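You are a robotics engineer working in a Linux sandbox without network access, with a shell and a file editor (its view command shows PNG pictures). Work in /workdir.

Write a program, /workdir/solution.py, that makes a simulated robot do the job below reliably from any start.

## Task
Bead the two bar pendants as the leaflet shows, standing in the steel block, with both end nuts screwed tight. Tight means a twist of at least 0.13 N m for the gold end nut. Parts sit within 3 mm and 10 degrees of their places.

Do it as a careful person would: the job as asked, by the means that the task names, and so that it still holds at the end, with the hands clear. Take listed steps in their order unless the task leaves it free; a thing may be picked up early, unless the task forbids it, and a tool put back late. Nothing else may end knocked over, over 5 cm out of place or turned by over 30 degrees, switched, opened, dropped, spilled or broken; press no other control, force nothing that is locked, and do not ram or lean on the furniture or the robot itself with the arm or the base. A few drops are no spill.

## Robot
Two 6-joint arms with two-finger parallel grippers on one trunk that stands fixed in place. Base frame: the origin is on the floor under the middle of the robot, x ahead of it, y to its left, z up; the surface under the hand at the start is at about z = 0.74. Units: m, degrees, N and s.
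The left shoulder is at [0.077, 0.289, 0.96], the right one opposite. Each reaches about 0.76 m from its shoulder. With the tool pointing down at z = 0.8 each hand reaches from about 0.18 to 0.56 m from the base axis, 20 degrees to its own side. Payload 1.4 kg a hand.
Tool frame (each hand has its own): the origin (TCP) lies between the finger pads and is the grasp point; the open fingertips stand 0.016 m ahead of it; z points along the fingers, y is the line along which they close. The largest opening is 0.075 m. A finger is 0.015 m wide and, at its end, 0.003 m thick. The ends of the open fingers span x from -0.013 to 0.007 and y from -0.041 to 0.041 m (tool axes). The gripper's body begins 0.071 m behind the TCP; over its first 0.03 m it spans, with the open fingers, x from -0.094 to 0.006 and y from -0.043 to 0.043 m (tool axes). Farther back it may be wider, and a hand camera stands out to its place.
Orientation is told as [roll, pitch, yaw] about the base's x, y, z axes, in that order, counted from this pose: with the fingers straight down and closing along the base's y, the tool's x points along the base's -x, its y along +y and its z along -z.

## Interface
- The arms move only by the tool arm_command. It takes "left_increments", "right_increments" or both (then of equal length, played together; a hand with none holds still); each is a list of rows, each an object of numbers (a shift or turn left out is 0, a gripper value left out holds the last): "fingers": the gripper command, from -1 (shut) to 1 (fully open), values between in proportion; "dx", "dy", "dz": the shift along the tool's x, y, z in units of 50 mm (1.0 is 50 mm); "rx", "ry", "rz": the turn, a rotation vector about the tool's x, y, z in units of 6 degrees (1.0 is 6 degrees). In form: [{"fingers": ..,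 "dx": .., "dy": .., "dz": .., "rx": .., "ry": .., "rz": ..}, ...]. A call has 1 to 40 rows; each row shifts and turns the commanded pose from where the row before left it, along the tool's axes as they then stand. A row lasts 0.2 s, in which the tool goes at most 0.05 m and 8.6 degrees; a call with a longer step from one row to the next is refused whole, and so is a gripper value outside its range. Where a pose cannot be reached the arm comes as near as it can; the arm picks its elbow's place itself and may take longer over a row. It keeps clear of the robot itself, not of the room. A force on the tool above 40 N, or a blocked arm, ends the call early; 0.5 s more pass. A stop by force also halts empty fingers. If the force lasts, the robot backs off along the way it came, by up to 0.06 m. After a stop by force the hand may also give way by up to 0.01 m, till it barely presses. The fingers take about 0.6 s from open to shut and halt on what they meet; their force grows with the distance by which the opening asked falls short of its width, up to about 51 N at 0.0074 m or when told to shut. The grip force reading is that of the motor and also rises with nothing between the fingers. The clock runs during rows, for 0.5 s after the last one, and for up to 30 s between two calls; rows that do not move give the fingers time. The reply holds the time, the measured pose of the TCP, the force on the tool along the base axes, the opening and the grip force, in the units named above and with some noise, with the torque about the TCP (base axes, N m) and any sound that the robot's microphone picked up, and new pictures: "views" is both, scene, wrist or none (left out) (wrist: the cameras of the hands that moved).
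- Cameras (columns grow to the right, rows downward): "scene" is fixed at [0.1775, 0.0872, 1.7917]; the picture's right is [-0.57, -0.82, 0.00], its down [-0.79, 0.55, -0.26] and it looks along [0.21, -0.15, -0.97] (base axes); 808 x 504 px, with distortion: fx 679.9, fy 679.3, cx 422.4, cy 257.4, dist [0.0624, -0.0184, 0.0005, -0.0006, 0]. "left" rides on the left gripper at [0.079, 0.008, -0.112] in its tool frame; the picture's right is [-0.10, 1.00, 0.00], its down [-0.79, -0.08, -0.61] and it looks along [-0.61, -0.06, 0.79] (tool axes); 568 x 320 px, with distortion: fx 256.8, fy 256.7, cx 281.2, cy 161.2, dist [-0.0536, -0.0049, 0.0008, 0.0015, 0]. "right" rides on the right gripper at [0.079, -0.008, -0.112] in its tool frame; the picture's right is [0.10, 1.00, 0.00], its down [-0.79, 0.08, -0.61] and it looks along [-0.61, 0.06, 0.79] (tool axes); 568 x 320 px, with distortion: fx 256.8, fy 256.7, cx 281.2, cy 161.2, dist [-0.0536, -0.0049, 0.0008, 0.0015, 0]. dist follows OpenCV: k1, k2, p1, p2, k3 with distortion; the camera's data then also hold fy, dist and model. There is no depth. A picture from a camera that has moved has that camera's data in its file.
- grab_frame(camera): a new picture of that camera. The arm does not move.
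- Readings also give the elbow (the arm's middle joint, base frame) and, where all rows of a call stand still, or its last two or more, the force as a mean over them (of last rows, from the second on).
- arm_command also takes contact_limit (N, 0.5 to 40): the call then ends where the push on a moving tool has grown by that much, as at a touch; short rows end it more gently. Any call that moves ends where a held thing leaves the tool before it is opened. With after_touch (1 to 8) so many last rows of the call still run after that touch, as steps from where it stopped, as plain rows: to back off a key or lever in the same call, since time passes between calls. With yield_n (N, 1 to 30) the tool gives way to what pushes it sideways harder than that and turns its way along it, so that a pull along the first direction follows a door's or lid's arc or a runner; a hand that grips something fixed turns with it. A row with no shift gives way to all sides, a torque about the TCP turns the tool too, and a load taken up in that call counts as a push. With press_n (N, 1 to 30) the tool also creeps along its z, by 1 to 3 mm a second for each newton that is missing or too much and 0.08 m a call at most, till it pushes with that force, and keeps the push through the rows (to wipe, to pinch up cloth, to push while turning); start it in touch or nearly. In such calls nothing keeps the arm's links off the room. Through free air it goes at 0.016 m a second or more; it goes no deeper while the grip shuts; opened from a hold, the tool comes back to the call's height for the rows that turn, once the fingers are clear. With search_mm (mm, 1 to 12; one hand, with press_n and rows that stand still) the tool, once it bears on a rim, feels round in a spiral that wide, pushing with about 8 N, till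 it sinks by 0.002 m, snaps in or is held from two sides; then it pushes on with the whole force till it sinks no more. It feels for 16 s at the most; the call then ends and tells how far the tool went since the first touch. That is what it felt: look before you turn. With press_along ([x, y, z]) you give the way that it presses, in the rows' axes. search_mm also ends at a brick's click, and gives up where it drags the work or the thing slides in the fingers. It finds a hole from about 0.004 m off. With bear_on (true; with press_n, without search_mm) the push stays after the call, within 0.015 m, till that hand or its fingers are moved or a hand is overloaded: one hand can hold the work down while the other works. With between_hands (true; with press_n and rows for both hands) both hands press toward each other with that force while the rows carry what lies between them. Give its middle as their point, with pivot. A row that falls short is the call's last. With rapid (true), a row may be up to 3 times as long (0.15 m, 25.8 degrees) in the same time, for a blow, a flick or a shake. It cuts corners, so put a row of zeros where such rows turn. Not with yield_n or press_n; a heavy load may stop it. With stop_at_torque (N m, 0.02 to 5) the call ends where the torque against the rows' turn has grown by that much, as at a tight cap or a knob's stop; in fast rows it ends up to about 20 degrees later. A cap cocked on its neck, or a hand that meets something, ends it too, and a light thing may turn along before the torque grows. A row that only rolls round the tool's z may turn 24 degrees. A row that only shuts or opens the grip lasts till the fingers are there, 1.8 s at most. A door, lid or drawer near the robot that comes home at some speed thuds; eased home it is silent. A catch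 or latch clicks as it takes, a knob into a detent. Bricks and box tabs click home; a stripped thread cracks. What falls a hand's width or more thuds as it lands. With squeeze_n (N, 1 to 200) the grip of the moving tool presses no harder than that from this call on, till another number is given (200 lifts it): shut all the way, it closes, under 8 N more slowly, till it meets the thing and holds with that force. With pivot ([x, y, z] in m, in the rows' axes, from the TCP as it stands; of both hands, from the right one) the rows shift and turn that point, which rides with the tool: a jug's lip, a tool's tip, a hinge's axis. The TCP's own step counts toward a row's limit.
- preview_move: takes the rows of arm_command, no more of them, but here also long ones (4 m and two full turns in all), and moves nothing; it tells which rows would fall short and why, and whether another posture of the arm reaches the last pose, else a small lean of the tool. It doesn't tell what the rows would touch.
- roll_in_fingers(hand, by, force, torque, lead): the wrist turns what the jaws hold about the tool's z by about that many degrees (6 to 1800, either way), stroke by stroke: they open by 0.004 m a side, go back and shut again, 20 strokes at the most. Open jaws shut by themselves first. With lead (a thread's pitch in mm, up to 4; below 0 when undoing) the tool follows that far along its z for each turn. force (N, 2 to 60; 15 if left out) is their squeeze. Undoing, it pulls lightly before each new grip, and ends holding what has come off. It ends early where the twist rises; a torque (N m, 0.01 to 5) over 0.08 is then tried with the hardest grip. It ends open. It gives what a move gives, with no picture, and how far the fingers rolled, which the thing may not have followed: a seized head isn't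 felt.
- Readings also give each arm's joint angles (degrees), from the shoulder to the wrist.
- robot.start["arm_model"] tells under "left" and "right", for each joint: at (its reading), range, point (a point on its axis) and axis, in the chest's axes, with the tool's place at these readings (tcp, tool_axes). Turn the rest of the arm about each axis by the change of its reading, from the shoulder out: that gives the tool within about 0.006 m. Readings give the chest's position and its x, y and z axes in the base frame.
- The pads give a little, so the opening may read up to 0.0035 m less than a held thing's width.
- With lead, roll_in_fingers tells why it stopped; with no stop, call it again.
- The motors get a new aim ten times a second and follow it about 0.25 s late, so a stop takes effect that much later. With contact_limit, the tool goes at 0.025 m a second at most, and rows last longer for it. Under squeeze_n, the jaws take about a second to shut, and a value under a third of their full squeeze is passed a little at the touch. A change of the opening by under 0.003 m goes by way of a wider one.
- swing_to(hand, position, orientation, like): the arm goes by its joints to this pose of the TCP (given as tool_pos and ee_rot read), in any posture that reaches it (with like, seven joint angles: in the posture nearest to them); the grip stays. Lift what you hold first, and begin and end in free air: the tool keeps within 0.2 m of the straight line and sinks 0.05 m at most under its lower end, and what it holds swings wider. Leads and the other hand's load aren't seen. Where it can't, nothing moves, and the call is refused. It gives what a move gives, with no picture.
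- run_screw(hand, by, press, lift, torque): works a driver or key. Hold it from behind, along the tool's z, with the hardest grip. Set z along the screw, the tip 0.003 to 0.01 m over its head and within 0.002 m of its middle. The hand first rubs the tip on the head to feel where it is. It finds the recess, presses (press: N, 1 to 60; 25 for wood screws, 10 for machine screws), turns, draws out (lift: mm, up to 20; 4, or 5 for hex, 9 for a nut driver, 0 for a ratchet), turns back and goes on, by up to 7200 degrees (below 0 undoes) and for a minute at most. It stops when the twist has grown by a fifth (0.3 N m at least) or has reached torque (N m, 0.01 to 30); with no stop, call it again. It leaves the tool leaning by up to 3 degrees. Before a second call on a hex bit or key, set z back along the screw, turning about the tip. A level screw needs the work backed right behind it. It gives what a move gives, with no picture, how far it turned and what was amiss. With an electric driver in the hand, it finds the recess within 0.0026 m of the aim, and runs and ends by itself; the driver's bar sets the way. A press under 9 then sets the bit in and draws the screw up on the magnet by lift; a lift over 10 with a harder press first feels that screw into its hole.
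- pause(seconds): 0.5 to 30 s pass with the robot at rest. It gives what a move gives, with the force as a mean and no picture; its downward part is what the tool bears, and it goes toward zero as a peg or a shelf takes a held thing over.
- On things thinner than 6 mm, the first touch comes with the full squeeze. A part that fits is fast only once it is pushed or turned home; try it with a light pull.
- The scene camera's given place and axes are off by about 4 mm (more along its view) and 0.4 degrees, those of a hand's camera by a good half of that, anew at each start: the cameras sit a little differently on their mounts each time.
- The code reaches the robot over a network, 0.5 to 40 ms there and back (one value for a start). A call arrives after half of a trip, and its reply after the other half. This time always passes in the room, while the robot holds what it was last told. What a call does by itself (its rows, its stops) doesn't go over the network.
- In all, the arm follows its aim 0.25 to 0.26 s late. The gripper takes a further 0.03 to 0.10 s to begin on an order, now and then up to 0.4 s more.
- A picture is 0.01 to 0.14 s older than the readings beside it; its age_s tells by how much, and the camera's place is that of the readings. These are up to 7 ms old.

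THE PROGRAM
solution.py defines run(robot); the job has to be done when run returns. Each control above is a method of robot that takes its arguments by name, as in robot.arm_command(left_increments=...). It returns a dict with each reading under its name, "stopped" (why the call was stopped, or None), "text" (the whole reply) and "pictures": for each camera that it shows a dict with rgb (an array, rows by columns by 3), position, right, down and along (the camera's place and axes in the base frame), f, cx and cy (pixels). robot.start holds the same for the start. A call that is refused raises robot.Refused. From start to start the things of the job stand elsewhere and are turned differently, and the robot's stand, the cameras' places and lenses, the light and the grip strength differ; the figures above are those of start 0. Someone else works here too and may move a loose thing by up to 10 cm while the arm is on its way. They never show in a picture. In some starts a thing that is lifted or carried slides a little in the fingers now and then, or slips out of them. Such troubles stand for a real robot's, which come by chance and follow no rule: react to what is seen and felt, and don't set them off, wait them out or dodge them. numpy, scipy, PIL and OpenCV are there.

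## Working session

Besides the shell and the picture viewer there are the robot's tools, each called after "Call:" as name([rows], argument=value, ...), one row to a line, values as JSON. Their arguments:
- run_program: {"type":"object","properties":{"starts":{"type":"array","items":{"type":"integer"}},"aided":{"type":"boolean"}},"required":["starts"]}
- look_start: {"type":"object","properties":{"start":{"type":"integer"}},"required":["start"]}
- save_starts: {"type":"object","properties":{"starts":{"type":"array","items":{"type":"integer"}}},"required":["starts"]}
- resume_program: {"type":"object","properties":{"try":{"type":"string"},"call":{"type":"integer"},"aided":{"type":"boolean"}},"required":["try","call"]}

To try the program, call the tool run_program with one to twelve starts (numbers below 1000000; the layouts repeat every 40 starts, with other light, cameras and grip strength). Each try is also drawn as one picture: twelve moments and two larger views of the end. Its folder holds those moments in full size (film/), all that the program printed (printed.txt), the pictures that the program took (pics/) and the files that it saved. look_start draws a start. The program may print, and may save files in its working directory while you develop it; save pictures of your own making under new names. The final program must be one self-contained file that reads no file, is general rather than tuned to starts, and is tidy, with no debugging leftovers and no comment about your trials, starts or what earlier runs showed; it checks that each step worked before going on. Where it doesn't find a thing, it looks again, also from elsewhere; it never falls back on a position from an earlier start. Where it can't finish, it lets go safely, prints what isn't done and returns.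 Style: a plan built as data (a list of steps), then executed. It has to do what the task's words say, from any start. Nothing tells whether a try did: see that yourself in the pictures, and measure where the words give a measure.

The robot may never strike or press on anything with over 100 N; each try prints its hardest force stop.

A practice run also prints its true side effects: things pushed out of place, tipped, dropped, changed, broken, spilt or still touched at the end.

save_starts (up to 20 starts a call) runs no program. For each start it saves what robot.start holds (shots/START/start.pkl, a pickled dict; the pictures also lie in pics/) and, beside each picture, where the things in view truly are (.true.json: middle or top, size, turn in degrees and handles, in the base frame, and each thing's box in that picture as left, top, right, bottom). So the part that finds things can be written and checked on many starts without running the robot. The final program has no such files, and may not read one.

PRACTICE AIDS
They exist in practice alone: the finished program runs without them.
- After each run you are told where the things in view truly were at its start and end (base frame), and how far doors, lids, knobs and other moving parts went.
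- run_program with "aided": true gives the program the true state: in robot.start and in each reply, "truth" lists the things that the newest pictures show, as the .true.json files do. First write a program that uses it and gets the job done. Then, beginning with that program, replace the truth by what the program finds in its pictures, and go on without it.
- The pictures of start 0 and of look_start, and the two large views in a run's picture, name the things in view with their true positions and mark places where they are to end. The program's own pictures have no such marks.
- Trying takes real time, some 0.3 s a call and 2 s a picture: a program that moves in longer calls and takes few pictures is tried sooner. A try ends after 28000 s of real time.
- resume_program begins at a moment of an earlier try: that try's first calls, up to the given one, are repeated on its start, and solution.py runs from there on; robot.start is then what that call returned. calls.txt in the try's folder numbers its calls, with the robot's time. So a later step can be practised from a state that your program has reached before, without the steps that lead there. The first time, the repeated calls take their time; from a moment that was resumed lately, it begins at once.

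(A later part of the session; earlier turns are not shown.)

```bash
cd /workdir; cat src/40_arm.py src/50_space.py
```

```text
# ---------------------------------------------------------------- where the hands truly are

class Calibration:
    """Kalman estimate of both arms' errors and of the block's place, refined by every picture."""

    OFFSET, SAG, PLAY, LOCAL = slice(0, 6), slice(6, 10), slice(10, 16), slice(16, 22)
    TOOL, ROOT, SIZE = slice(22, 28), slice(28, 34), 34
    USUAL = np.radians(np.r_[np.zeros(6), 0.05, 0.05, 0.4, 1.0, -0.11, [-0.03] * 5, np.zeros(16), -0.9, 0])
    SPREAD = np.r_[np.radians([0.3, 0.3, 0.3, 2.5, 1.5, 2, 0.03, 0.08, 0.2, 0.5] + [0.03] * 6),
                   np.radians([0.06, 0.06, 0.06, 0.1, 0.1, 0.1]),
                   [0.0007] * 3, np.radians([0.3] * 3), [0.004] * 3, np.radians([0.2, 0.3, 0.6])]

    def __init__(self):
        self.index = {hand: np.arange(self.SIZE) + i * self.SIZE for i, hand in enumerate(HANDS)}
        self.start_over(np.zeros(3))

    def start_over(self, board):
        """Know nothing but the board's place."""
        self.board = board
        self.x = np.r_[self.USUAL, self.USUAL, Fixtures(board).block.place]
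        self.P = np.diag(np.r_[self.SPREAD, self.SPREAD, 0.002, 0.002, 0.015] ** 2)
        for axis in (0, 1):
            both = [index[self.ROOT][axis] for index in self.index.values()]
            self.P[np.ix_(both, both)] += 0.015 ** 2
        self.seen_at = {}

    def fixtures(self):
        return Fixtures(self.board, self.x[-3:])

    def displacement(self, hand):
        """How far an arm's root seems to be off its place, as a change of the board's place."""
        return flat(self.x[self.index[hand]][self.ROOT][:3])

    def block_touched(self):
        """The block is loose, so that work on it may shift it."""
        self.P[-3:, -3:] += np.diag([0.0004, 0.0004, 0.004]) ** 2

    def bend(self, hand, q, play, e):
        return (e[self.OFFSET] + e[self.LOCAL] + e[self.PLAY] * play
                + np.r_[0, e[self.SAG] * gravity_load(hand, q), 0])

    def true_pose(self, hand, q, play, e=None):
        e = self.x[self.index[hand]] if e is None else e
        p, R = forward(hand, q + self.bend(hand, q, play, e))
        tool, root = e[self.TOOL], e[self.ROOT]
        tip = rot(root[3:])
        return BASE[hand] + root[:3] + tip @ (p + R @ tool[:3] - BASE[hand]), tip @ R @ rot(tool[3:])

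    def joints_for(self, hand, pose, play=0.0):
        """The joint readings at which the tool truly has this pose."""
        e = self.x[self.index[hand]]
        tool, root = e[self.TOOL], e[self.ROOT]
        tip = rot(root[3:]).T
        R = tip @ pose[1] @ rot(tool[3:]).T
        q = inverse(hand, (BASE[hand] + tip @ (pose[0] - root[:3] - BASE[hand]) - R @ tool[:3], R))
        return q - self.bend(hand, q - self.bend(hand, q, play, e), play, e)

    def forget(self, hand, q):
        """The local part of the error fades as the arm leaves the place of its last picture."""
        moved = norm(q - self.seen_at.get(hand, q))
        self.seen_at[hand] = q
        keep = 0.97 * np.exp(-moved / 0.3)
        i = self.index[hand][self.LOCAL]
        self.x[i] *= keep
        self.P[i] *= keep
        self.P[:, i] *= keep
        self.P[i, i] += (1 - keep ** 2) * self.SPREAD[self.LOCAL] ** 2

    def camera_pose(self, arm, e=None):
        p, R = self.true_pose(arm.hand, arm.q, arm.play, e)
        return p + R @ arm.mount[0], R @ arm.mount[1]

    def touched(self, arm, point, z):
        """Learn from a point of the tool being at a known height."""
        def height(e):
            p, R = self.true_pose(arm.hand, arm.q, arm.play, e)
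            return p[2] + R[2] @ point

        self.forget(arm.hand, arm.q)
        index, slopes = self.index[arm.hand], np.zeros(len(self.x))
        now = height(self.x[index])
        slopes[index] = [(height(self.x[index] + step) - now) / 1e-5 for step in 1e-5 * np.eye(self.SIZE)]
        gain = self.P @ slopes / (slopes @ self.P @ slopes + 0.0004 ** 2)
        self.x += gain * (z - now)
        self.P -= np.outer(gain, slopes @ self.P)

    def locate(self, arm, view, empty_slots):
        """Pose a hand's picture by the fixtures in it, and learn from it. Tells what share fitted."""
        index = self.index[arm.hand]
        self.forget(arm.hand, arm.q)
        view.p, view.R = self.camera_pose(arm)
        slopes = np.zeros((9, len(self.x)))
        slopes[6:, -3:] = np.eye(3)
        for i, step in zip(index, 1e-5 * np.eye(self.SIZE)):
            p, R = self.camera_pose(arm, self.x[index] + step)
            spin = R @ view.R.T
            slopes[:6, i] = np.r_[p - view.p, spin[2, 1], spin[0, 2], spin[1, 0]] / 1e-5
        prior = slopes @ self.P @ slopes.T
        fixtures = self.fixtures()
        doubt = np.sqrt(np.trace(prior[3:6, 3:6])) * view.f[0]
        result = None
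        if doubt < 6:
            result = fit_fixtures(view, fixtures, prior, (5, 3, 2, 2), empty_slots)
        if result is None or result[2].sum() < 0.6 * len(result[2]):
            turn = rough_turn(view, fixtures, 32 if doubt > 6 else 12)
            loose = prior + np.diag([0.003] * 3 + [0.02] * 3 + [0] * 3) ** 2
            result = fit_fixtures(view, fixtures, loose, (8, 6, 4, 3, 2, 2), empty_slots,
                                  np.r_[0, 0, 0, turn, 0, 0, 0])
        d, information, fits = result
        view.fits = fits
        if fits.sum() < max(25, (0.55 if doubt < 6 else 0.72) * len(fits)):
            return 0.0
        gain = self.P @ slopes.T @ np.linalg.solve(np.eye(9) + information @ prior, information)
        if doubt < 6:
            self.x += self.P @ slopes.T @ np.linalg.solve(prior, d)
        else:
            self.x += gain @ d
        self.P -= gain @ slopes @ self.P
        self.P = (self.P + self.P.T) / 2
        view.p, view.R = self.camera_pose(arm)
        return fits.mean()


# ---------------------------------------------------------------- moving an arm

TRAVEL_Z = 0.9
STILL = [{"dx": 0.0}]
TRUNK_CORNER = np.array([0.164, 0.855])
BULKY_POINTS = np.array([[0.086, y, -0.117, 0.017] for y in (-0.008, 0.008)]
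                        + [[x, s * y, z, 0.004] for s in (-1, 1) for x, y, z in (
                            (0.007, 0.035, 0.016), (0.007, 0.057, -0.055), (-0.092, 0.057, -0.055),
                            (0.007, 0.045, -0.1), (-0.092, 0.045, -0.1))])


def finger_command(opening):
    return float(np.clip(2 * opening / MAX_OPENING - 1, -1, 1))


class Arm:
    """One arm, moved to true poses, with the friction of its joints fed forward."""

    FRICTION = np.radians([0.22, 0.75, 0.55, 0.43, 0.4, 0.33])
    STIFFNESS = np.array([80.0, 80, 80, 10, 10, 10])
    PLAY_WIDTH = np.radians(0.1)
    STRETCHED = np.radians(-36)
    SHOULDER, WRIST = np.array([0, 1, 0, 0, 0, 0]), np.array([0, 0, 0, 1, 1, 0])

    def __init__(self, robot, hand, calibration):
        self.robot, self.hand, self.calibration = robot, hand, calibration
        self.mount = nominal_mount(hand)
        self.mount_doubt = np.diag([0.002, 0.0015, 0.0025] + [0.004] * 3) ** 2
        self.q, self.play = None, np.zeros(6)
        self.read(robot.start)
        self.aim, self.anchored = None, False
        self.trunk_margin = 0.0

    def read(self, reply):
        """Take over the readings; joint angles and tool pose together give finer joint angles."""
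        hand = self.hand
        coarse = np.delete(reply[hand + "_joint angles"], 2)
        coarse = np.radians(coarse - JOINT_ZEROS) * JOINT_SIGNS[hand]
        turn = Rotation.from_euler("xyz", reply[hand + "_ee_rot"], degrees=True).as_matrix()
        p, R = forward(hand, coarse)
        weight = np.array([10.0] * 3 + [1.0] * 3)
        miss = np.r_[reply[hand + "_tool_pos"] - p, rot_vector(turn @ DOWN @ R.T)] * weight
        slopes = jacobian(hand, coarse) * weight[:, None]
        q = coarse + np.linalg.solve(slopes.T @ slopes + np.eye(6), slopes.T @ miss)
        if self.q is not None:
            self.play = np.clip(self.play + (q - self.q) / self.PLAY_WIDTH, -1, 1)
        self.q, self.reply = q, reply
        self.opening = reply[hand + "_opening"]

    @property
    def pose(self):
        return self.calibration.true_pose(self.hand, self.q, self.play)

    @property
    def lag(self):
        """How far each joint is behind its aim."""
        return inverse(self.hand, self.aim) - self.q

    def place(self, point):
        """Where a point of the tool is."""
        p, R = self.pose
        return p + R @ point

    def reaches(self, pose, margin=5.0):
        """Whether a pose is so many degrees inside the joints' limits, and clear of the trunk."""
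        q = self.calibration.joints_for(self.hand, pose)
        points = chain(self.hand, q)[0]
        if (min((q - JOINT_LOW).min(), (JOINT_HIGH - q).min()) < np.radians(margin)
                or norm(points[4] - pose[0]) > 0.06 or norm(flat(points[3] - BASE[self.hand])) < 0.2):
            return False
        return self.trunk_gap(pose) > 0.001 * margin

    def trunk_gap(self, pose):
        """How far the hand is from where the robot takes its trunk to be."""
        p, R = forward(self.hand, self.calibration.joints_for(self.hand, pose))
        beyond = (p + BULKY_POINTS[:, :3] @ R.T)[:, ::2] - TRUNK_CORNER
        return (box_distance(beyond) - BULKY_POINTS[:, 3]).min() - self.trunk_margin

    def eased(self, pose):
        """A pose near this one, at its height, that is well in reach."""
        base = BASE[self.hand]
        easy = (flat(base) + 0.36 * unit(flat(pose[0] - base)) + UP * pose[0][2],
                attitude(self.bearing(pose[0]), 15))
        trials = (between(pose, easy, t) for t in np.arange(0, 1, 0.04))
        return next((trial for trial in trials if self.reaches(trial)), easy)

    def way_up(self, pose):
        """Poses from a low pose up to the height of travel."""
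        p, R = pose
        heights = [z for z in p[2] + np.array([0.012, 0.035, 0.07, 0.11]) if z < TRAVEL_Z - 0.01]
        way = [(flat(p) + UP * z, R) for z in heights + [max(TRAVEL_Z, p[2])]]
        return [self.eased(step) if step[0][2] > p[2] + 0.02 else step for step in way]

    def bearing(self, point):
        way = point - BASE[self.hand]
        return np.degrees(np.arctan2(way[1], way[0]))

    def anchor(self):
        """Give the motors an aim that is known: the pose that they are at."""
        self.aim = forward(self.hand, self.q)
        angles = Rotation.from_matrix(self.aim[1] @ DOWN).as_euler("xyz", degrees=True)
        try:
            self.read(self.robot.swing_to(hand=self.hand, position=self.aim[0].tolist(),
                                          orientation=angles.tolist()))
            self.anchored = True
        except self.robot.Refused:
            self.anchored = False

    def row_to(self, q):
        """Rows that take the motors' aim to these joint angles; the robot rounds them as here."""
        goal = forward(self.hand, q)
        start = self.aim
        n = int(max(norm(goal[0] - start[0]) / 0.048, norm(rot_vector(goal[1] @ start[1].T)) / 0.145)) + 1
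        rows = []
        for i in range(n):
            p, R = between(start, goal, (i + 1) / n)
            shift = ((p - self.aim[0]) @ self.aim[1]).round(4)
            turn = np.degrees(rot_vector(self.aim[1].T @ R)).round(2)
            rows.append(dict(zip(("dx", "dy", "dz", "rx", "ry", "rz"), np.r_[shift / 0.05, turn / 6].tolist())))
            self.aim = self.aim[0] + self.aim[1] @ shift, self.aim[1] @ rot(np.radians(turn))
        return rows

    def send(self, rows, look=False, **options):
        """Play rows; tells whether all of them ran."""
        if look:
            rows = rows + STILL
        for first in range(0, len(rows), 40):
            views = "wrist" if look and first + 40 >= len(rows) else "none"
            reply = self.robot.arm_command(**{self.hand + "_increments": rows[first:first + 40]},
                                           views=views, **options)
            self.read(reply)
            if reply["stopped"] or "as far as the arm can" in reply["text"]:
                log("short", [line for line in reply["text"].split("\n") if "as far as" in line])
                self.trunk_margin += 0.006 * ("robot's body" in reply["text"])
                self.anchor()
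                return False
        return True

    def move(self, rows, look=False):
        """Play rows, and wait for a stretched arm, which is slow to come to rest."""
        if inverse(self.hand, self.aim)[2] > self.STRETCHED:
            return self.send(rows, look)
        done = self.send(rows + 2 * STILL)
        for _ in range(8):
            before = self.q
            self.send(STILL)
            if abs(self.q - before).max() < np.radians(0.1):
                break
        return self.send([], look) and done

    def give(self, q, force):
        """How far the joints must be aimed past these angles for the tool to push with a force."""
        return jacobian(self.hand, q)[:3].T @ force / self.STIFFNESS

    def follow(self, poses, step=0.03, turn=6.0, opening=None, push=0 * UP, look=False):
        """Move the tool along straight lines through true poses, pushing with a force."""
        hand, model = self.hand, self.calibration
        path, last = [], self.pose
        for pose in poses:
            angle = np.degrees(norm(rot_vector(pose[1] @ last[1].T)))
            n = int(max(norm(pose[0] - last[0]) / step, angle / turn)) + 1
            path += [between(last, pose, (i + 1) / n) for i in range(n)]
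            last = pose
        slack = model.x[model.index[hand]][model.PLAY]
        link, rows, travel = self.q + slack * self.play, [], np.zeros(6)
        for pose in path:
            goal = model.joints_for(hand, pose)
            change, link = goal - link, goal
            travel = np.where(change * travel > 0, travel + change, change)
            give = self.give(goal, push)
            way = np.clip((travel + give) / np.radians(0.04), -1, 1)
            if not rows:
                rows += self.row_to(self.q + give + 0.7 * self.FRICTION * way)
            rows += self.row_to(goal + give + (self.FRICTION - slack) * way)
        if opening is not None:
            rows[0]["fingers"] = finger_command(opening)
        return self.move(rows, look)

    def go(self, *poses, **options):
        """Move through free air."""
        if not self.follow(poses, **options):
            raise Trouble(f"the {self.hand} arm was stopped on its way")
        if not self.anchored:
            self.anchor()

    def travel(self, goal, **options):
        """Go up, across and down to a pose."""
        up, down = self.way_up(self.pose), self.way_up(goal)[::-1]
        ends = []
        for p, R in (up[-1], down[0]):
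            yaw, lean = yaw_and_lean(R)
            ends.append(np.r_[p, (yaw - self.bearing(p) + 180) % 360 - 180, lean])
        change = abs(ends[1] - ends[0])
        count = int(max(norm(change[:3]) / 0.038, norm(change[3:]) / 7)) + 1
        across = [self.eased((v[:3], attitude(self.bearing(v[:3]) + v[3], v[4])))
                  for v in np.linspace(*ends, count + 1)[1:-1]]
        self.go(*up, *across, *down, goal, step=0.042, turn=8.3, **options)

    def change_for(self, point, place):
        """Turns of the shoulder and the wrist alone that take a point of the tool to a place."""
        used, change = np.flatnonzero(self.SHOULDER + self.WRIST), np.zeros(6)
        for _ in range(3):
            p, R = self.calibration.true_pose(self.hand, self.q + change, self.play)
            slopes = jacobian(self.hand, self.q + change)
            slopes = slopes[:3] + np.cross(slopes[3:].T, R @ point).T
            change[used] += np.linalg.solve(slopes[:, used], place - p - R @ point)
        return change

    def turn_joints(self, change, steps=2, look=False):
        """Turn some joints; the others stay, held by their friction alone."""
        way = np.sign(change)
        lag = self.lag * way
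        lag = way * np.where(lag > 0.4 * self.FRICTION, np.minimum(lag, 2.5 * self.FRICTION), 0.8 * self.FRICTION)
        rows = [self.row_to(self.q + lag + change * (i + 1) / steps) for i in range(steps)]
        return self.move(sum(rows, []), look)

    def relax(self, look=False):
        """Stop pushing."""
        self.turn_joints(np.zeros(6), 1, look)

    def line_up(self, point, place, within=0.0005):
        """Turn the wrist till the shoulder alone would take a point of the tool to a place."""
        for _ in range(5):
            change = self.change_for(point, place) * self.WRIST
            miss = abs(change) * norm(jacobian(self.hand, self.q)[:3].T)
            log("    line up", miss[3:5] * np.sign(change[3:5]) * 1e3, np.degrees(self.lag))
            if norm(miss) < within:
                break
            self.turn_joints(change * (miss > 0.4 * within))

    def lower(self, point, z, look=False):
        """Take a point of the tool toward a height by the shoulder alone; tells the height reached."""
        place = self.place(point)
        lever = np.cross(jacobian(self.hand, self.q)[3:, 1], place - chain(self.hand, self.q)[0][0])
        self.turn_joints(self.SHOULDER * (z - place[2]) / lever[2], int(abs(z - place[2]) / 0.004) + 1, look)
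        return self.place(point)[2]

    def come_down(self, point, place, beyond, within=0.0005):
        """From just above, take a point of the tool through a place; tells how far below it got."""
        self.line_up(point, place, 0.002)
        self.lower(point, place[2] + 0.004)
        self.line_up(point, place, within)
        z = self.lower(point, place[2] - beyond)
        log("    down", (self.place(point) - place) * 1e3, np.degrees(self.lag))
        return place[2] - z

    def push_about(self, point, place, forces):
        """With the shoulder bearing down toward a place, push with one force after another."""
        goal, rows = self.q + self.change_for(point, place), []
        for force in forces:
            give = self.give(goal, force) * [1, 0, 0, 1, 1, 1]
            rows += self.row_to(goal + give + self.SHOULDER * (self.give(goal, force * UP) + self.FRICTION))
        self.move(rows)

    def fingers(self, opening, look=False, **options):
        self.send([{"fingers": finger_command(opening)}] + STILL, look, **options)

    def picture(self):
        """The newest picture, posed in the tool frame, with the hand marked."""
        pictures = self.reply.get("pictures") or {}
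        if self.hand not in pictures:
            pictures = self.robot.grab_frame(camera=self.hand)["pictures"]
        view = View(pictures[self.hand]).at(*self.mount)
        view.hidden = cover(view, hand_hulls(self.opening), 4)
        return view

    def learn_mount(self):
        """Find where the camera sits from a picture of the open, empty fingers."""
        view = self.picture()
        first = np.trace(self.mount_doubt[:3, :3]) > 0.002 ** 2
        d, information, fits = fit_mount(view, self.opening, self.mount_doubt,
                                            (10, 8, 6, 4, 3, 2, 2) if first else (3, 2, 2))
        if fits.mean() > 0.7:
            view = view.nudged(d)
            self.mount = view.p, view.R
            self.mount_doubt = np.linalg.inv(np.linalg.inv(self.mount_doubt) + information)
        return fits.mean() > 0.7
# ---------------------------------------------------------------- room for the hand

PAD_EDGE, FINGER_TIP = 0.0067, 0.0175
BRUSH = 0.002
BODY_BOXES = np.array([[[-0.094, -0.045, -0.11], [0.007, 0.045, -0.066]],
                       [[0.0, -0.021, -0.133], [0.099, 0.021, -0.103]]])


def finger_section(z):
    """The far edge and the thickness of a finger at places along it."""
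    along, far, thick = np.array(FINGER_SECTIONS[::-1]).T / 1000
    return np.interp(z, along, far), np.interp(z, along, thick)


def fingertip(R):
    """The lowest point of the fingertips' ends, midway between them, in the tool frame."""
    return np.array([0.0062 if R[2, 0] < 0 else -0.006, 0, FINGER_TIP])


def pad_point(R, height, shift):
    """The point of the pads that is at a height above the fingertips, a shift ahead of the middle."""
    up, corner = R[2], fingertip(R)
    x = -0.0028 * up[0] - shift
    return np.array([x, 0, corner[2] + (height - up[0] * (x - corner[0])) / up[2]])


class Space:
    """What stands in a hand's way: the fixtures, balls for small things, and the things around."""

    def __init__(self, fixtures, balls):
        self.fixtures = fixtures
        self.balls = np.vstack([np.c_[fixtures.board.point(PINS), np.full(len(PINS), 0.0025)], *balls])

    def clearance(self, pose, narrow, wide, floor):
        """The least gap to the hand while it opens from narrow to wide; its tips may be on the floor."""
        p, R = pose
        centres, radii = (self.balls[:, :3] - p) @ R, self.balls[:, 3]
        x, y, z = centres.T
        far, thick = finger_section(z)
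        gaps = [box_distance(np.c_[np.maximum(x - PAD_EDGE, 0.76 * (far - x)),
                                   np.maximum(narrow / 2 - abs(y), abs(y) - wide / 2 - thick),
                                   np.maximum(z - FINGER_TIP, -0.085 - z)]) - radii]
        gaps += [box_distance(np.maximum(low - centres, centres - high)) - radii - 0.003
                 for low, high in BODY_BOXES]
        fingers, body = self.hand_points(pose, narrow, wide)
        gaps.append(body[:, 2] - self.fixtures.ground(body) - 0.004)
        for box in (self.fixtures.board, self.fixtures.stand, self.fixtures.block):
            if box.top > floor + 0.002:
                gaps += [box.distance(fingers), box.distance(body) - 0.004]
        return np.hstack(gaps).min()

    @staticmethod
    def hand_points(pose, narrow, wide):
        """Points on the fingers' edges, and on the corners of the gripper's body and the camera."""
        z = np.r_[np.arange(16, -31, -3), -40, -50, -65, -80] / 1000
        far, thick = finger_section(z)
        fingers = np.vstack([np.c_[PAD_EDGE + t * (far - PAD_EDGE), side * y, z] for side in (-1, 1)
                             for t in (0, 0.5, 1) for y in (narrow / 2 + 0 * z, wide / 2 + thick)])
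        body = [corner for box in BODY_BOXES for corner in product(*box.T)]
        body += [(-0.09, side * (wide / 2 + 0.024), -0.055) for side in (-1, 1)]
        return pose[0] + fingers @ pose[1].T, pose[0] + np.array(body) @ pose[1].T

    def overhang(self, pose, wide, place):
        """How far the hand stands out past a place toward the leaflet or the things beside the board."""
        x, y, z = self.fixtures.board.local(np.vstack(self.hand_points(pose, 0, wide))).T
        at = self.fixtures.board.local(place)
        ahead = (x - 0.5 * (z - TABLE_Z)).max() - max(0.15, at[0] + 0.016)
        aside = (abs(y) * (z < TABLE_Z + 0.07)).max() - max(0.42, abs(at[1]) + 0.03)
        return max(ahead, aside, 0)

    def risk(self, arm, pose, narrow, wide, floor):
        """A cost for coming down to a pose: none with room to spare, infinite if it can't be done."""
        if not (arm.reaches(pose) and arm.reaches((pose[0] + 0.012 * UP, pose[1]))):
            return np.inf
        gap = self.clearance(pose, narrow, wide, floor)
        if gap > -BRUSH:
            gap = min(gap, *(self.clearance(step, wide, wide, floor) for step in arm.way_up(pose)[1:]))
        if gap <= -BRUSH:
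            return np.inf
        return (8 * max(0, 1 - gap / 0.005) ** 2 + 10 * (gap < 0) + 2 * max(0, 1 - arm.trunk_gap(pose) / 0.02)
                + self.overhang(pose, wide, pose[0]) / 0.01)


def cheapest(options, extra_cost):
    """Of (cost, option) pairs, the option that costs least once its extra cost is added; or None."""
    best, choice = np.inf, None
    for cost, option in sorted(options, key=lambda pair: pair[0]):
        if cost >= best:
            break
        cost += extra_cost(option)
        if cost < best:
            best, choice = cost, option
    return choice
```

```bash
cd /workdir; cat src/55_choices.py src/58_bench.py
```

```text
# ---------------------------------------------------------------- choosing grips and places

Grip = namedtuple("Grip", "arm R point opening")
Hold = namedtuple("Hold", "arm part point axis")
LEANS = (-28, -22, -15, -7, 0, 6, 12, 17, 21, 25, 28, 33, 38, 42, 45)
STRINGING_LEANS = (11, 29)
PAD_SHIFTS = {0: 0, 0.0025: 0.8, -0.0025: 0.8, -0.004: 5}
TURNING_SPOT = {"left": np.array([0.375, 0.27, BOARD_Z]), "right": np.array([0.375, -0.27, BOARD_Z])}


def held_axis(part, R):
    """A part's axis in the tool frame, once the pads have squared it."""
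    axis = part.axis @ R
    return unit(axis * ([0, 1, 0] if abs(axis[1]) > 0.7 else [1, 0, 1]))


def upright_lean(hold):
    """The lean of the tool at which the held part stands upright."""
    lean = np.degrees(np.arctan2(-hold.axis[0], -hold.axis[2]))
    return (lean + 80) % 180 - 80 if hold.part.kind is BEAD else lean


class Choices:
    """Ways to take a part toward one of the two slots, with the room as it is now."""

    def __init__(self, arms, fixtures, others, strung, side):
        self.arms, self.fixtures, self.side = arms, fixtures, side
        loose = [ball for part in others for ball in part.balls()]
        bars = {s: [np.r_[fixtures.slot(s) + h * UP, 0.009] for h in np.arange(0, 0.071, 0.01)]
                for s in HANDS if strung[s]}
        self.space = Space(fixtures, loose + sum(bars.values(), []))
        bars.pop(side, None)
        self.slot_space = Space(fixtures, loose + sum(bars.values(), []))
        self.spots = self.free_spots()
        self.known = {}

    def over_slot(self, hold, taken_at):
        """The tool's axes for putting a part on as it is held, or None; taken_at are those of the grip."""
        arm, lean, slot = hold.arm, upright_lean(hold), self.fixtures.slot(self.side)
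        if abs(hold.axis[1]) > 0.3 or not STRINGING_LEANS[0] < lean < STRINGING_LEANS[1]:
            return None
        if hold.part.kind is BAR:
            heights = (0.005, 0.032)
            turn = np.degrees(self.fixtures.block.place[2] - self.fixtures.stand.place[2])
            yaws = [yaw_and_lean(taken_at)[0] + turn + half for half in (0, 180)]
        else:
            heights = (0.036, BAR_HEIGHT + 0.022)
            yaws = [arm.bearing(slot) + turn for turn in (0, 15, -15, 30, -30, 45, -45)]
        for R in (attitude(yaw, lean) for yaw in yaws):
            low, high = (pose_for(hold.point, slot + h * UP, R) for h in heights)
            if arm.reaches(high) and self.slot_space.risk(arm, low, 0.013, 0.024, BLOCK_Z) < 2:
                return R
        return None

    def free_spots(self):
        """Places on the board with nothing near them."""
        fixtures = self.fixtures
        grid = product(np.linspace(-0.084, 0.084, 7), np.linspace(-0.28, 0.28, 21), [BOARD_Z])
        spots = fixtures.board.point(np.array(list(grid)))
        balls = self.space.balls
        gap = (norm(flat(spots[:, None] - balls[:, :3])) - 2.5 * balls[:, 3]).min(1)
        return spots[(gap > 0.022) & (fixtures.block.outside(spots) > 0.03)
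                     & (fixtures.stand.outside(spots) > 0.03)]

    def handy(self, spot):
        """Whether an arm could take an upright part straight from a spot to the slot."""
        key = tuple(spot)
            ends = (spot + 0.01 * UP, self.fixtures.slot(self.side) + 0.09 * UP)
            self.known[key] = any(all(arm.reaches((p, attitude(arm.bearing(p), 22)), 7) for p in ends)
                                  for arm in self.arms.values())

    def put_down(self, hold):
        """(cost, place of the part's middle, the tool's axes) for putting a held part on the board.

        It is stood upright where the wrist allows, else laid where the next grip can do that.
        """
        arm, slot = hold.arm, self.fixtures.slot(self.side)
        by_ends = abs(hold.axis[1]) > 0.7
        options = []
        for lean in LEANS:
            tilt = 90 if by_ends else abs((upright_lean(hold) - lean + 180) % 360 - 180)
            stands = tilt < 27 and hold.part.kind is not BAR
            cost = abs(lean - 12) / 60 + (tilt / 10 if stands else 8 + abs(tilt - 90) / 8 + 20 * (abs(tilt - 90) > 20))
            for spot, turn in product(self.spots, (0, 30, -30, 60, -60)):
                if stands:
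                    away = 5 * norm(spot - slot) + 3 * (not self.handy(spot))
                else:
                    away = 15 * norm(spot - TURNING_SPOT[arm.hand])
                options.append((cost + away + abs(turn) / 60, (cost + away, spot, turn, lean)))

        def placing(option):
            cost, spot, turn, lean = option
            R = attitude(arm.bearing(spot) + turn, lean)
            height = max(hold.part.moved(spot, R @ hold.axis).depth, R[2] @ (hold.point - fingertip(R)))
            return cost, spot + height * UP, R

        def risk(option):
            _, place, R = placing(option)
            return self.space.risk(arm, pose_for(hold.point, place, R), 0.013, 0.026, BOARD_Z)

        choice = cheapest(options, risk)
        return choice and placing(choice)

    def onward_cost(self, hold, R):
        """The cost of what must follow a grip."""
        bar = hold.part.kind is BAR
        key = (hold.arm.hand, round(upright_lean(hold)), abs(hold.axis[1]) > 0.7, bar and round(yaw_and_lean(R)[0]))
            if self.over_slot(hold, R) is not None:
                self.known[key] = 0
            else:
                placing = None if bar else self.put_down(hold)
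                self.known[key] = 5 + placing[0] if placing else np.inf

    def grip(self, part, last_arm):
        """The best way to grip a part, or None."""
        floor = float(self.fixtures.ground(part.centre))
        height = max(part.centre[2] - floor, 0.0055)
        options = []
        for arm in self.arms.values():
            bearing = arm.bearing(part.centre)
            if part.tilt > 15:
                along = np.degrees(np.arctan2(part.axis[1], part.axis[0]))
                yaws = along + np.arange(0, 360, 90 if abs(part.tilt - 90) < 15 else 180)
            else:
                yaws = np.degrees(self.fixtures.board.place[2]) + np.arange(0, 360, 15)
            turns = [turn for turn in (yaws - bearing + 180) % 360 - 180 if abs(turn) < 115]
            for turn, lean, shift, opening in product(turns, LEANS, PAD_SHIFTS, (0.027, 0.022)):
                cost = (abs(lean - 20) / 12 + abs(turn) / 60 + PAD_SHIFTS[shift]
                        + (opening < 0.025) + 0.3 * (arm is not last_arm))
                options.append((cost, (arm, bearing + turn, lean, shift, opening)))

        def grip_of(option):
            arm, yaw, lean, shift, opening = option
            R = attitude(yaw, lean)
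            by_ends = abs(part.axis @ R[:, 1]) > 0.7
            return Grip(arm, R, pad_point(R, height, shift), opening + 0.003 * by_ends)

        def extra_cost(option):
            arm, R, point, opening = grip_of(option)
            pose = pose_for(point, flat(part.centre) + (floor + height) * UP, R)
            cost = self.space.risk(arm, pose, part.kind.width, opening, floor)
            if cost == np.inf:
                return cost
            tips = pose[0] + (fingertip(R) + np.outer([-0.5, 0.5], [0, opening, 0])) @ R.T
            if floor == BOARD_Z:
                cost += np.clip(1 + self.fixtures.board.outside(tips).min() / 0.004, 0, 2) * 4
            return cost + self.onward_cost(Hold(arm, part, point, held_axis(part, R)), R)

        choice = cheapest(options, extra_cost)
        return choice and grip_of(choice)
# ---------------------------------------------------------------- keeping track of the work

PARK = {"left": np.array([0.22, 0.42, 0.97]), "right": np.array([0.22, -0.42, 0.97])}
SIGN = {"left": 1, "right": -1}
KIT = ["red", "green", "white", "white", "blue", "blue", "black", "yellow", "nut", "nut", "pink", "purple"]
# Place over the board, yaw, lean and opening of the left hand; the right hand mirrors them.
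OVERVIEWS = [((-0.09, 0.12, 0.93), -25, 15, 0.04), ((-0.06, 0.02, 0.9), -10, 25, 0.02),
             ((0.01, 0.06, 0.91), -90, -15, 0.075), ((0.01, 0.19, 0.91), -90, -15, 0.02),
             ((0.01, 0.33, 0.91), -80, -15, 0.075)]
OVERVIEW_SHIFTS = [(0, 0, 0), (0.04, 0.04, 0), (-0.04, -0.03, 0), (0.02, -0.05, 0)]


class Bench:
    """Both arms, and what their cameras have told about the things on the table."""

    def __init__(self, robot):
        self.robot = robot
        self.calibration = Calibration()
        self.arms = {hand: Arm(robot, hand, self.calibration) for hand in HANDS}
        self.lost = True
        self.arm = None
        self.hold = None
        self.parts = []
        self.strung = {side: [] for side in HANDS}
        self.grey = dict.fromkeys(HANDS, np.full(3, 4.8))
        self.overview_shifts = cycle(OVERVIEW_SHIFTS)

    @property
    def fixtures(self):
        return self.calibration.fixtures()

    def choices(self, side, part):
        others = [other for other in self.parts if other is not part]
        return Choices(self.arms, self.fixtures, others, self.strung, side)

    def park(self):
        """Move the working arm out of the way."""
        if self.arm:
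            place = PARK[self.arm.hand]
            self.arm.travel((place, attitude(self.arm.bearing(place), 12)))
        self.arm = None

    def use(self, arm):
        if arm is not self.arm:
            self.park()
        self.arm = arm
        return arm

    def look(self):
        """The working hand's newest picture, posed by the fixtures that it shows."""
        arm = self.arm
        view = arm.picture()
        if self.hold:
            view.hidden |= cover(view, [self.hold.part.moved(self.hold.point, self.hold.axis).points], 5)
        view.located = self.calibration.locate(arm, view, [side for side in HANDS if not self.strung[side]])
        grey = board_grey(view, self.fixtures)
        view.grey = self.grey[arm.hand] = self.grey[arm.hand] if grey is None else grey
        log("look", arm.hand[0], view.located > 0, f"{view.fits.sum()}/{len(view.fits)}")
        return view

    def overview(self, arm, number, shift=(0, 0, 0)):
        """Take a hand to one of the places from which it sees much of the table."""
        place, yaw, lean, opening = OVERVIEWS[number]
        side = SIGN[arm.hand]
        pose = self.fixtures.board.point(np.add(place, shift) * [1, side, 1]), attitude(side * yaw, lean)
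        self.use(arm).travel(arm.eased(pose), opening=opening, look=True)
        arm.learn_mount()

    def try_board(self, board, view):
        """Start the calibration afresh with the board near a place; tells what share of a picture fits."""
        for _ in range(3):
            self.calibration.start_over(board)
            share = self.calibration.locate(self.arm, view, ())
            board = board - self.calibration.displacement(self.arm.hand)
        return share

    def find_board(self):
        """Of the places where the board seems to be, take the one that best fits a hand's picture."""
        guesses = board_guesses(View(self.robot.start["pictures"]["scene"]))
        for number, arm in product((0, 1), self.arms.values()):
            self.calibration.start_over(guesses[0])
            self.overview(arm, number)
            view = arm.picture()
            trials = guesses + board_guesses(view.at(*self.calibration.camera_pose(arm)), 2)
            shares = [self.try_board(board, view) for board in trials]
            log("board", np.array(trials).ravel(), np.array(shares))
            if max(shares) > 0:
                self.try_board(next(b for b, s in zip(trials, shares) if s > max(shares) - 0.03), view)
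                log("board at", self.calibration.board * [1000, 1000, 57.3])
                return
        raise Trouble("the board was not found")

    def get_bearings(self):
        """Park the arms, find the board and survey the table, learning the arms' errors on the way."""
        self.park()
        for hand, arm in self.arms.items():
            if not arm.anchored:
                arm.learn_mount()
                arm.anchor()
                arm.go((PARK[hand], attitude(arm.bearing(PARK[hand]), 12)))
        self.find_board()
        self.lost = False
        self.survey()

    def survey(self):
        """Look over the table with both hands, and note where the loose parts are."""
        views, shift = [], next(self.overview_shifts)
        for arm in sorted(self.arms.values(), key=lambda arm: arm is not self.arm):
            for number in range(len(OVERVIEWS)):
                self.overview(arm, number, shift)
                views.append(self.look())
            if sum(view.located > 0 for view in views[-len(OVERVIEWS):]) < 2:
                self.lost = True
                raise Trouble(f"the {arm.hand} hand's pictures do not fit the board")
        fixtures, used = self.fixtures, sum(self.strung.values(), [])
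        pendants = [fixtures.slot(side) + rings([(7.5, 0), (7.5, 15 * len(names) - 6)])
                    for side, names in self.strung.items() if names]
        for view in views:
            view.hidden |= cover(view, pendants, 2)
        self.parts = find_bars(views, fixtures, 2 - used.count("bar"))
        self.parts += find_parts(views, fixtures, list((Counter(KIT) - Counter(used)).elements()))
        log("parts", *(f"{part.name}{np.round(part.centre[:2] * 1e3)}" for part in self.parts))

    def find(self, name):
        found = [part for part in self.parts if part.name == name]
        if not found:
            raise Trouble(f"no {name} part was found")
        return max(found, key=lambda part: part.centre[1])

    def sight(self, view, part, span):
        """Correct a part's place by a picture; tells its likeness."""
        seen, score = search(view, part, (span, span))
        log("sighted", part.name, (seen.centre - part.centre) * 1e3, round(score, 2), seen.centre * 1e3)
        if score < 0.28 or not (part.kind is BAR or has_colour(view, seen)):
            raise Trouble(f"the {part.name} part is not where it was seen")
        part.centre = seen.centre
        return score

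    def inspect(self, part):
        """Look at a bead or a nut closely from three sides, to tell how it rests."""
        floor, views = float(self.fixtures.ground(part.centre)), []
        space = self.choices(None, part).space
        arms = sorted(self.arms.values(), key=lambda arm: norm(part.centre - BASE[arm.hand]))
        for turns in ((-50, -30, -15), (50, 30, 15), (0,)):
            for arm, turn, lean in product(arms, turns, (-15, -5, 5, 15, 25, 35, 45)):
                pose = pose_for(0.01 * UP, part.centre + 0.045 * UP, attitude(arm.bearing(part.centre) + turn, lean))
                if space.risk(arm, pose, 0, 0.05, floor) < 3:
                    self.use(arm).travel(pose, opening=0.05, look=True)
                    views.append(self.look())
                    break
        if not views:
            raise Trouble(f"the {part.name} part can't be seen closely")
        self.sight(views[-1], part, 0.009)
        fits = resting_fits(views, part, floor)
        _, best = max(fits, key=lambda fit: fit[0])
        log("inspected", part.name, len(views), round(fits[0][0], 2), round(max(fit[0] for fit in fits[1:]), 2), round(best.tilt), best.axis)
        part.centre, part.axis, part.inspected = best.centre, best.axis, True

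    def as_expected(self, part):
        """Check a part from just above it; where it rests in another way, find out how."""
        view, place = self.look(), part.centre
        score = self.sight(view, part, 0.009)
        if not (part.kind is BAR or part.inspected or (part.kind is BEAD and part.tilt < 15 and score > 0.78)):
            upright, *lying = (fit[0] for fit in resting_fits([view], part, float(self.fixtures.ground(place))))
            log("resting", round(upright, 2), round(max(lying), 2))
            if part.tilt > 15 or upright < max(lying) + 0.08:
                self.inspect(part)
                return False
        return norm(part.centre - place) < 0.004

    def check_hold(self):
        if not HELD_WIDTHS[0] < self.arm.opening < HELD_WIDTHS[1]:
            raise Trouble("the fingers do not hold the part")

    def measure_hold(self, view):
        """Find the held part in a picture; its height in the fingers is known from the grip."""
        self.check_hold()
        arm, part, point, axis = self.hold
        view = view.at(*arm.mount)
        view.hidden = cover(view, hand_hulls(arm.opening), 1)
        ways = np.array([unit(np.cross(arm.pose[1][2], [0, 1, 0])), [0, 1, 0]])
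        seen, score = search(view, part.moved(point, axis), (0.009, 0.0015), ways)
        log("hold", seen.centre * 1e3, (seen.centre - point) * 1e3, round(score, 2))
        self.hold = self.hold._replace(point=seen.centre)

    def rod_tip(self, view, side):
        """Where the tip of a seated bar is, or None if it does not show."""
        tip = Part("tip", self.fixtures.slot(side) + BAR_HEIGHT * UP)
        seen, score = search(view, tip, (0.003, 0.005))
        log("rod", (seen.centre - tip.centre) * 1e3, round(score, 2))
        return seen.centre if score > 0.35 else None

    def height_on_bar(self, name, side):
        """The height of a bead's or a nut's middle once it is put on."""
        if name == "nut":
            return BLOCK_Z + BAR_HEIGHT + 0.003
        return BLOCK_Z + 2 * BAR.half + (2 * len(self.strung[side]) - 1) * BEAD.half

    def shows_on_bar(self, view, name, side):
        """Whether a picture shows the part that was put on last in its place."""
        if name == "bar":
            return self.rod_tip(view, side) is not None
        part = Part(name, flat(self.fixtures.slot(side)) + self.height_on_bar(name, side) * UP)
        seen, score = search(view, part, (0.003, 0.003))
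        log("on bar", name, (seen.centre - part.centre) * 1e3, round(score, 2))
        return score > 0.42

    def confirm(self, name, side):
        """Make sure that a part is on, if need be from other sides, and note it."""
        arm, over = self.arm, self.fixtures.slot(side) + (BAR_HEIGHT + 0.03) * UP
        for turn in (None, 25, -25):
            if turn:
                arm.travel(arm.eased((over, attitude(arm.bearing(over) + turn, 18))), opening=0.04, look=True)
            if self.shows_on_bar(self.look(), name, side):
                self.strung[side].append(name)
                return
        raise Trouble(f"the {name} part is not in its place")
```

```bash
cd /workdir; cat src/60_job.py src/90_plan.py
```

```text
# ---------------------------------------------------------------- the skills

TAB_TILT = np.radians(10)
TAB_PUSHES = np.repeat([[2.5, 0, -0.5], [0.3, 3, -0.5], [2, 0.3, -1], [0.3, 2, -1], [0.3, 0.3, -1.5]], 3, 0)
TIP_SEARCH = np.array([[0, 0], [1.5, 0], [-1.5, 0], [0, 0], [3, 0], [-3, 0], [0, 1.3], [0, -1.3]]) / 1000
WRIST_STIFFNESS = 0.15      # N m for each degree that the wrist lags
SEATED_TWIST, TIGHT_TWIST, LEAST_TWIST = 0.06, 0.2, 0.155


class Job(Bench):
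    """Taking the parts and putting them together."""

    def __init__(self, robot):
        super().__init__(robot)
        self.upright = None

    def pick(self, part, grip):
        """Set the fingertips down on either side of a part and shut them; False if it lies otherwise."""
        arm, R, point, opening = grip
        floor = float(self.fixtures.ground(part.centre))
        height = R[2] @ (point - fingertip(R))

        def level():
            return flat(part.centre) + (floor + height) * UP

        self.use(arm).travel(pose_for(point, level() + 0.025 * UP, R), opening=opening, look=True)
        if not self.as_expected(part):
            return False
        for _ in range(4):
            arm.go(pose_for(point, level() + 0.016 * UP, R), step=0.006)
            depth = arm.come_down(point, level(), 0.005, 0.001)
            if depth > 0.0025:
                depth = level()[2] - arm.lower(point, level()[2] - 0.011)
            log("touch", round(depth * 1e3, 1))
            if not -0.004 < depth < 0.008:
                raise Trouble("the fingertips did not meet the surface")
            arm.relax(look=True)
            self.calibration.touched(arm, fingertip(R), floor)
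            self.sight(self.look(), part, 0.005)
            off = (level() - arm.place(point)) @ rot_z(np.radians(yaw_and_lean(R)[0]))
            log("off", off * 1e3)
            if abs(off[0]) < 0.0025 and abs(off[1]) < 0.0035:
                break
        arm.fingers(0, squeeze_n=part.kind.squeeze)
        log("shut", round(arm.opening * 1e3, 1))
        self.check_hold()
        p, R = arm.pose
        middle = ((part.centre - p) @ R) * [1, 0, 1]
        middle += R[2] * (part.centre[2] - floor - R[2] @ (middle - fingertip(R)))
        self.hold = Hold(arm, part, middle, held_axis(part, R))
        self.parts.remove(part)
        arm.go((p + 0.004 * UP, R), (p + 0.02 * UP, R), step=0.008, look=True)
        self.measure_hold(self.look())
        return True

    def release(self):
        self.check_hold()
        self.hold = None
        self.arm.relax()
        self.arm.fingers(0.025)

    def put_down(self, side):
        """Put the held part on a free place of the board."""
        arm, part, point, axis = self.hold
        placing = self.choices(side, part).put_down(self.hold)
        if placing is None:
            raise Trouble("there is no room to put a part down")
        _, place, R = placing
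        log("put down", place * 1e3, np.round(yaw_and_lean(R)), round(angle_between(R @ axis, UP)))
        arm.travel(pose_for(point, place + 0.012 * UP, R), look=True)
        self.measure_hold(self.look())
        arm.lower(point, place[2] - 0.004)
        self.parts.append(part.moved(arm.place(self.hold.point), R @ axis).settled(BOARD_Z))
        self.release()

    def bring(self, name, side):
        """Get a part into a hand that can put it on; returns the tool's axes for that."""
        for _ in range(10):
            if self.hold:
                return self.upright
            part = self.find(name)
            choices = self.choices(side, part)
            grip = choices.grip(part, self.arm)
            if grip is None:
                raise Trouble(f"there is no way to grip the {name} part")
            self.upright = choices.over_slot(Hold(grip.arm, part, grip.point, held_axis(part, grip.R)), grip.R)
            log("grip", name, part.centre * 1e3, grip.arm.hand, np.round(yaw_and_lean(grip.R)), grip.point * 1e3, self.upright is not None)
            if self.pick(part, grip) and self.upright is None:
                self.put_down(side)
        raise Trouble(f"the {name} part could not be brought into reach")

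    def seat(self, name, side):
        """Stand a bar in a slot: a corner of its tab goes in first and slides into the slot's corner."""
        upright = self.bring(name, side)
        arm, way = self.arm, np.array([-1, SIGN[side], 0])
        for twist in np.radians([0, 4, -4, 0, 7, -7]):
            block = self.fixtures.block.R
            R = rot_z(twist) @ upright
            tilt = block @ rot_y(way[0] * TAB_TILT) @ rot_x(-way[1] * TAB_TILT) @ block.T

            def corner():
                return (self.hold.point - (BAR.half + TAB_LENGTH) * self.hold.axis
                        + upright.T @ block @ (way * TAB_HALF))

            def entry():
                return self.fixtures.slot(side) + block @ (way * [0.0005, 0.003, 0])

            over = pose_for(corner(), entry() + 0.014 * UP, tilt @ R)
            if norm(flat(arm.pose[0] - over[0])) < 0.02:
                arm.go(over, step=0.008, look=True)
            else:
                arm.travel(over, look=True)
            self.measure_hold(self.look())
            slot = self.fixtures.slot(side)
            self.calibration.block_touched()
            if arm.come_down(corner(), entry(), 0.003, 0.0008) < 0:
                arm.lower(corner(), BLOCK_Z - 0.003)
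            nook, pushes = slot + block @ (way * [*SLOT_HALF, 0]), (TAB_PUSHES * (way + UP)) @ block.T
            arm.push_about(corner(), nook - 0.002 * UP, pushes)
            log("  slid", (arm.place(corner()) - nook) @ block * 1e3)
            arm.follow([pose_for(corner(), nook - 0.006 * UP, R)], turn=2.5, push=pushes[-1])
            log("  upright", (arm.place(corner()) - nook) @ block * 1e3)
            point, seated = self.hold.point, slot + BAR.half * UP
            if arm.place(corner())[2] < BLOCK_Z - 0.004:
                arm.follow([pose_for(point, seated, R)], step=0.003, push=-1.5 * UP)
                log("seated", (arm.place(point) - seated) * 1e3)
                if arm.place(point)[2] < seated[2] + 0.0025:
                    break
            arm.go((flat(arm.pose[0]) + over[0][2] * UP, arm.pose[1]), step=0.005)
        else:
            raise Trouble("the bar did not go into its slot")
        self.release()
        arm.go(pose_for(point, seated + 0.03 * UP, R), pose_for(point, seated + 0.075 * UP, R),
               step=0.02, look=True)
        self.confirm(name, side)

    def put_on(self, name, side):
        """Bring a bead or a nut onto a bar's tip; returns the tip's place and the tool's axes."""
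        R = self.bring(name, side)
        arm, ahead = self.arm, rot_z(np.radians(yaw_and_lean(R)[0]))

        def end():
            return self.hold.point - self.hold.part.kind.half * self.hold.axis

        arm.travel(pose_for(end(), self.fixtures.slot(side) + (BAR_HEIGHT + 0.013) * UP, R), look=True)
        for offset in TIP_SEARCH:
            view = self.look()
            self.measure_hold(view)
            tip = self.rod_tip(view, side)
            if tip is None:
                tip = self.fixtures.slot(side) + BAR_HEIGHT * UP
            log("  over", (arm.place(end()) - tip) @ ahead * 1e3)
            self.calibration.block_touched()
            if arm.come_down(end(), tip + ahead[:, :2] @ offset, 0.0055) > 0.003:
                return tip, R
            arm.lower(end(), tip[2] + 0.014, look=True)
        raise Trouble(f"the {name} part did not go on")

    def string(self, name, side):
        """Thread a bead onto a bar and lower it toward the one before."""
        tip, R = self.put_on(name, side)
        arm, _, point, _ = self.hold
        low = flat(tip) + max(self.height_on_bar(name, side) + 0.004, tip[2] - 0.025) * UP
        arm.follow([pose_for(point, low, R)], step=0.005)
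        log("lowered", (arm.place(point) - low) * 1e3)
        self.release()
        arm.go(pose_for(point, tip + 0.012 * UP, R), step=0.012, look=True)
        self.confirm(name, side)

    def cap(self, name, side):
        """Set a nut on a bar's tip."""
        tip, R = self.put_on(name, side)
        arm, _, point, _ = self.hold
        arm.follow([pose_for(point, tip + 0.003 * UP, R)], push=-UP)
        log("capped", (arm.place(point) - tip) * 1e3)
        self.release()
        arm.go(pose_for(point, tip + 0.022 * UP, R), step=0.012, look=True)
        self.confirm(name, side)

    def stroke_for(self, side):
        """An arm, and the poses of its widest clockwise stroke about a nut."""
        nut = self.fixtures.slot(side) + (BAR_HEIGHT + 0.001) * UP
        arms = sorted(self.arms.values(), key=lambda arm: arm is not self.arm)
        for span, lean, arm in product(range(90, 10, -10), (15, 21, 27), arms):
            turns = [attitude(arm.bearing(nut) + turn, lean) for turn in np.linspace(span, -span, span // 4 + 2)]
            poses = [pose_for(pad_point(R, 0.0065, 0), nut, R) for R in turns]
            if all(arm.reaches(pose) and self.calibration.joints_for(arm.hand, pose)[2] > arm.STRETCHED
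                   for pose in poses):
                return arm, poses
        raise Trouble("no arm can turn the nut")

    def twist(self, poses, **options):
        """Turn the held nut through poses; tells the wrist's torque at the end."""
        self.check_hold()
        self.arm.follow(poses, **options)
        log("   turned", np.degrees(self.arm.lag), self.arm.reply[self.arm.hand + "_moment"][2], round(self.arm.opening * 1e3, 1))
        return -np.degrees(self.arm.lag[5]) * WRIST_STIFFNESS

    def pull_tight(self, poses, friction):
        """From a stroke's end, turn on in short steps with a hard grip; tells whether the nut is tight."""
        arm, first, at = self.arm, max(0, len(poses) // 2 - 4), len(poses) - 1
        best = 0
        for squeeze in (44, 50, 200):
            arm.go(*poses[first:at][::-1], turn=8.4)
            arm.fingers(0, squeeze_n=squeeze)
            log("squeeze", squeeze, arm.reply[arm.hand + "_grip_force"], round(friction, 3))
            for at in range(first + 1, min(first + 9, len(poses))):
                best = max(best, self.twist(poses[at:at + 1], turn=4.2) - friction)
                if best > TIGHT_TWIST:
                    break
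            arm.relax()
            arm.fingers(0.024)
            if not SEATED_TWIST < best < TIGHT_TWIST:
                break
        log("pulled", round(best, 3))
        if best < LEAST_TWIST:
            arm.go(*poses[at:], turn=8.4)
        return best > LEAST_TWIST

    def tighten(self, name, side):
        """Screw a nut down, stroke by stroke, and pull it tight."""
        arm, poses = self.stroke_for(side)
        self.use(arm).travel((poses[0][0] + 0.025 * UP, poses[0][1]), opening=0.025, look=True)
        self.look()
        arm.go(poses[0], step=0.006)
        torques = []
        for stroke in range(450 // len(poses)):
            starting = stroke * len(poses) < 45
            arm.fingers(0, squeeze_n=10 if starting else 26)
            torques.append(self.twist(poses[1:], turn=8.4, push=-1.0 * starting * UP))
            arm.fingers(0.024)
            friction = np.median([0.07, 0.07] + torques[:-1][:10])
            if not starting and torques[-1] > friction + SEATED_TWIST and self.pull_tight(poses, friction):
                arm.go((arm.pose[0] + 0.03 * UP, arm.pose[1]), step=0.01, look=True)
                self.look()
                return
            arm.go(*poses[-2::-1], turn=8.4)
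        raise Trouble("the nut did not get tight")

    def free_hand(self, keep=()):
        """Open the working hand and lift it clear, after putting down what it holds, unless that is kept."""
        arm = self.arm
        if arm is None:
            return
        arm.relax()
        if self.hold and arm.opening < HELD_WIDTHS[0]:
            self.hold = None
        if self.hold and self.hold.part.name not in keep:
            self.put_down(arm.hand)
        if not self.hold:
            arm.fingers(max(arm.opening, 0.025))
        arm.go(*arm.way_up(arm.pose))
# ---------------------------------------------------------------- the plan

PLAN = [
    (Job.seat, "bar", "left"), (Job.seat, "bar", "right"),
    (Job.string, "red", "left"), (Job.string, "green", "right"),
    (Job.string, "white", "left"), (Job.string, "blue", "right"),
    (Job.string, "black", "left"), (Job.string, "yellow", "right"),
    (Job.string, "white", "left"), (Job.string, "blue", "right"),
    (Job.cap, "nut", "left"), (Job.tighten, "nut", "left"),
    (Job.cap, "nut", "right"), (Job.tighten, "nut", "right"),
]
ATTEMPTS = 6


def carry_out(job, skill, name, side):
    """Do one step; after trouble, look at the table again and try anew. Tells whether it is done."""
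    for attempt in range(ATTEMPTS):
        log("=====", skill.__name__, name, side, attempt)
        try:
            if attempt:
                job.free_hand(keep=("bar",))
            if not job.hold:
                if job.lost or attempt == ATTEMPTS // 2:
                    job.get_bearings()
                elif attempt:
                    job.survey()
            skill(job, name, side)
            return True
        except (Trouble, job.robot.Refused) as trouble:
            print(f"{skill.__name__} {name} ({side}): {trouble}")
    return False


def run(robot):
    job = Job(robot)
    left_to_do = list(dropwhile(lambda step: carry_out(job, *step), PLAN))
    for ending in (job.free_hand, job.free_hand, job.park):
        with suppress(Trouble, robot.Refused):
            ending()
    for skill, name, side in left_to_do:
        print(f"Not done: {skill.__name__} {name} ({side})")
    if not left_to_do:
        print("Both pendants are beaded and their nuts are tight.")
```

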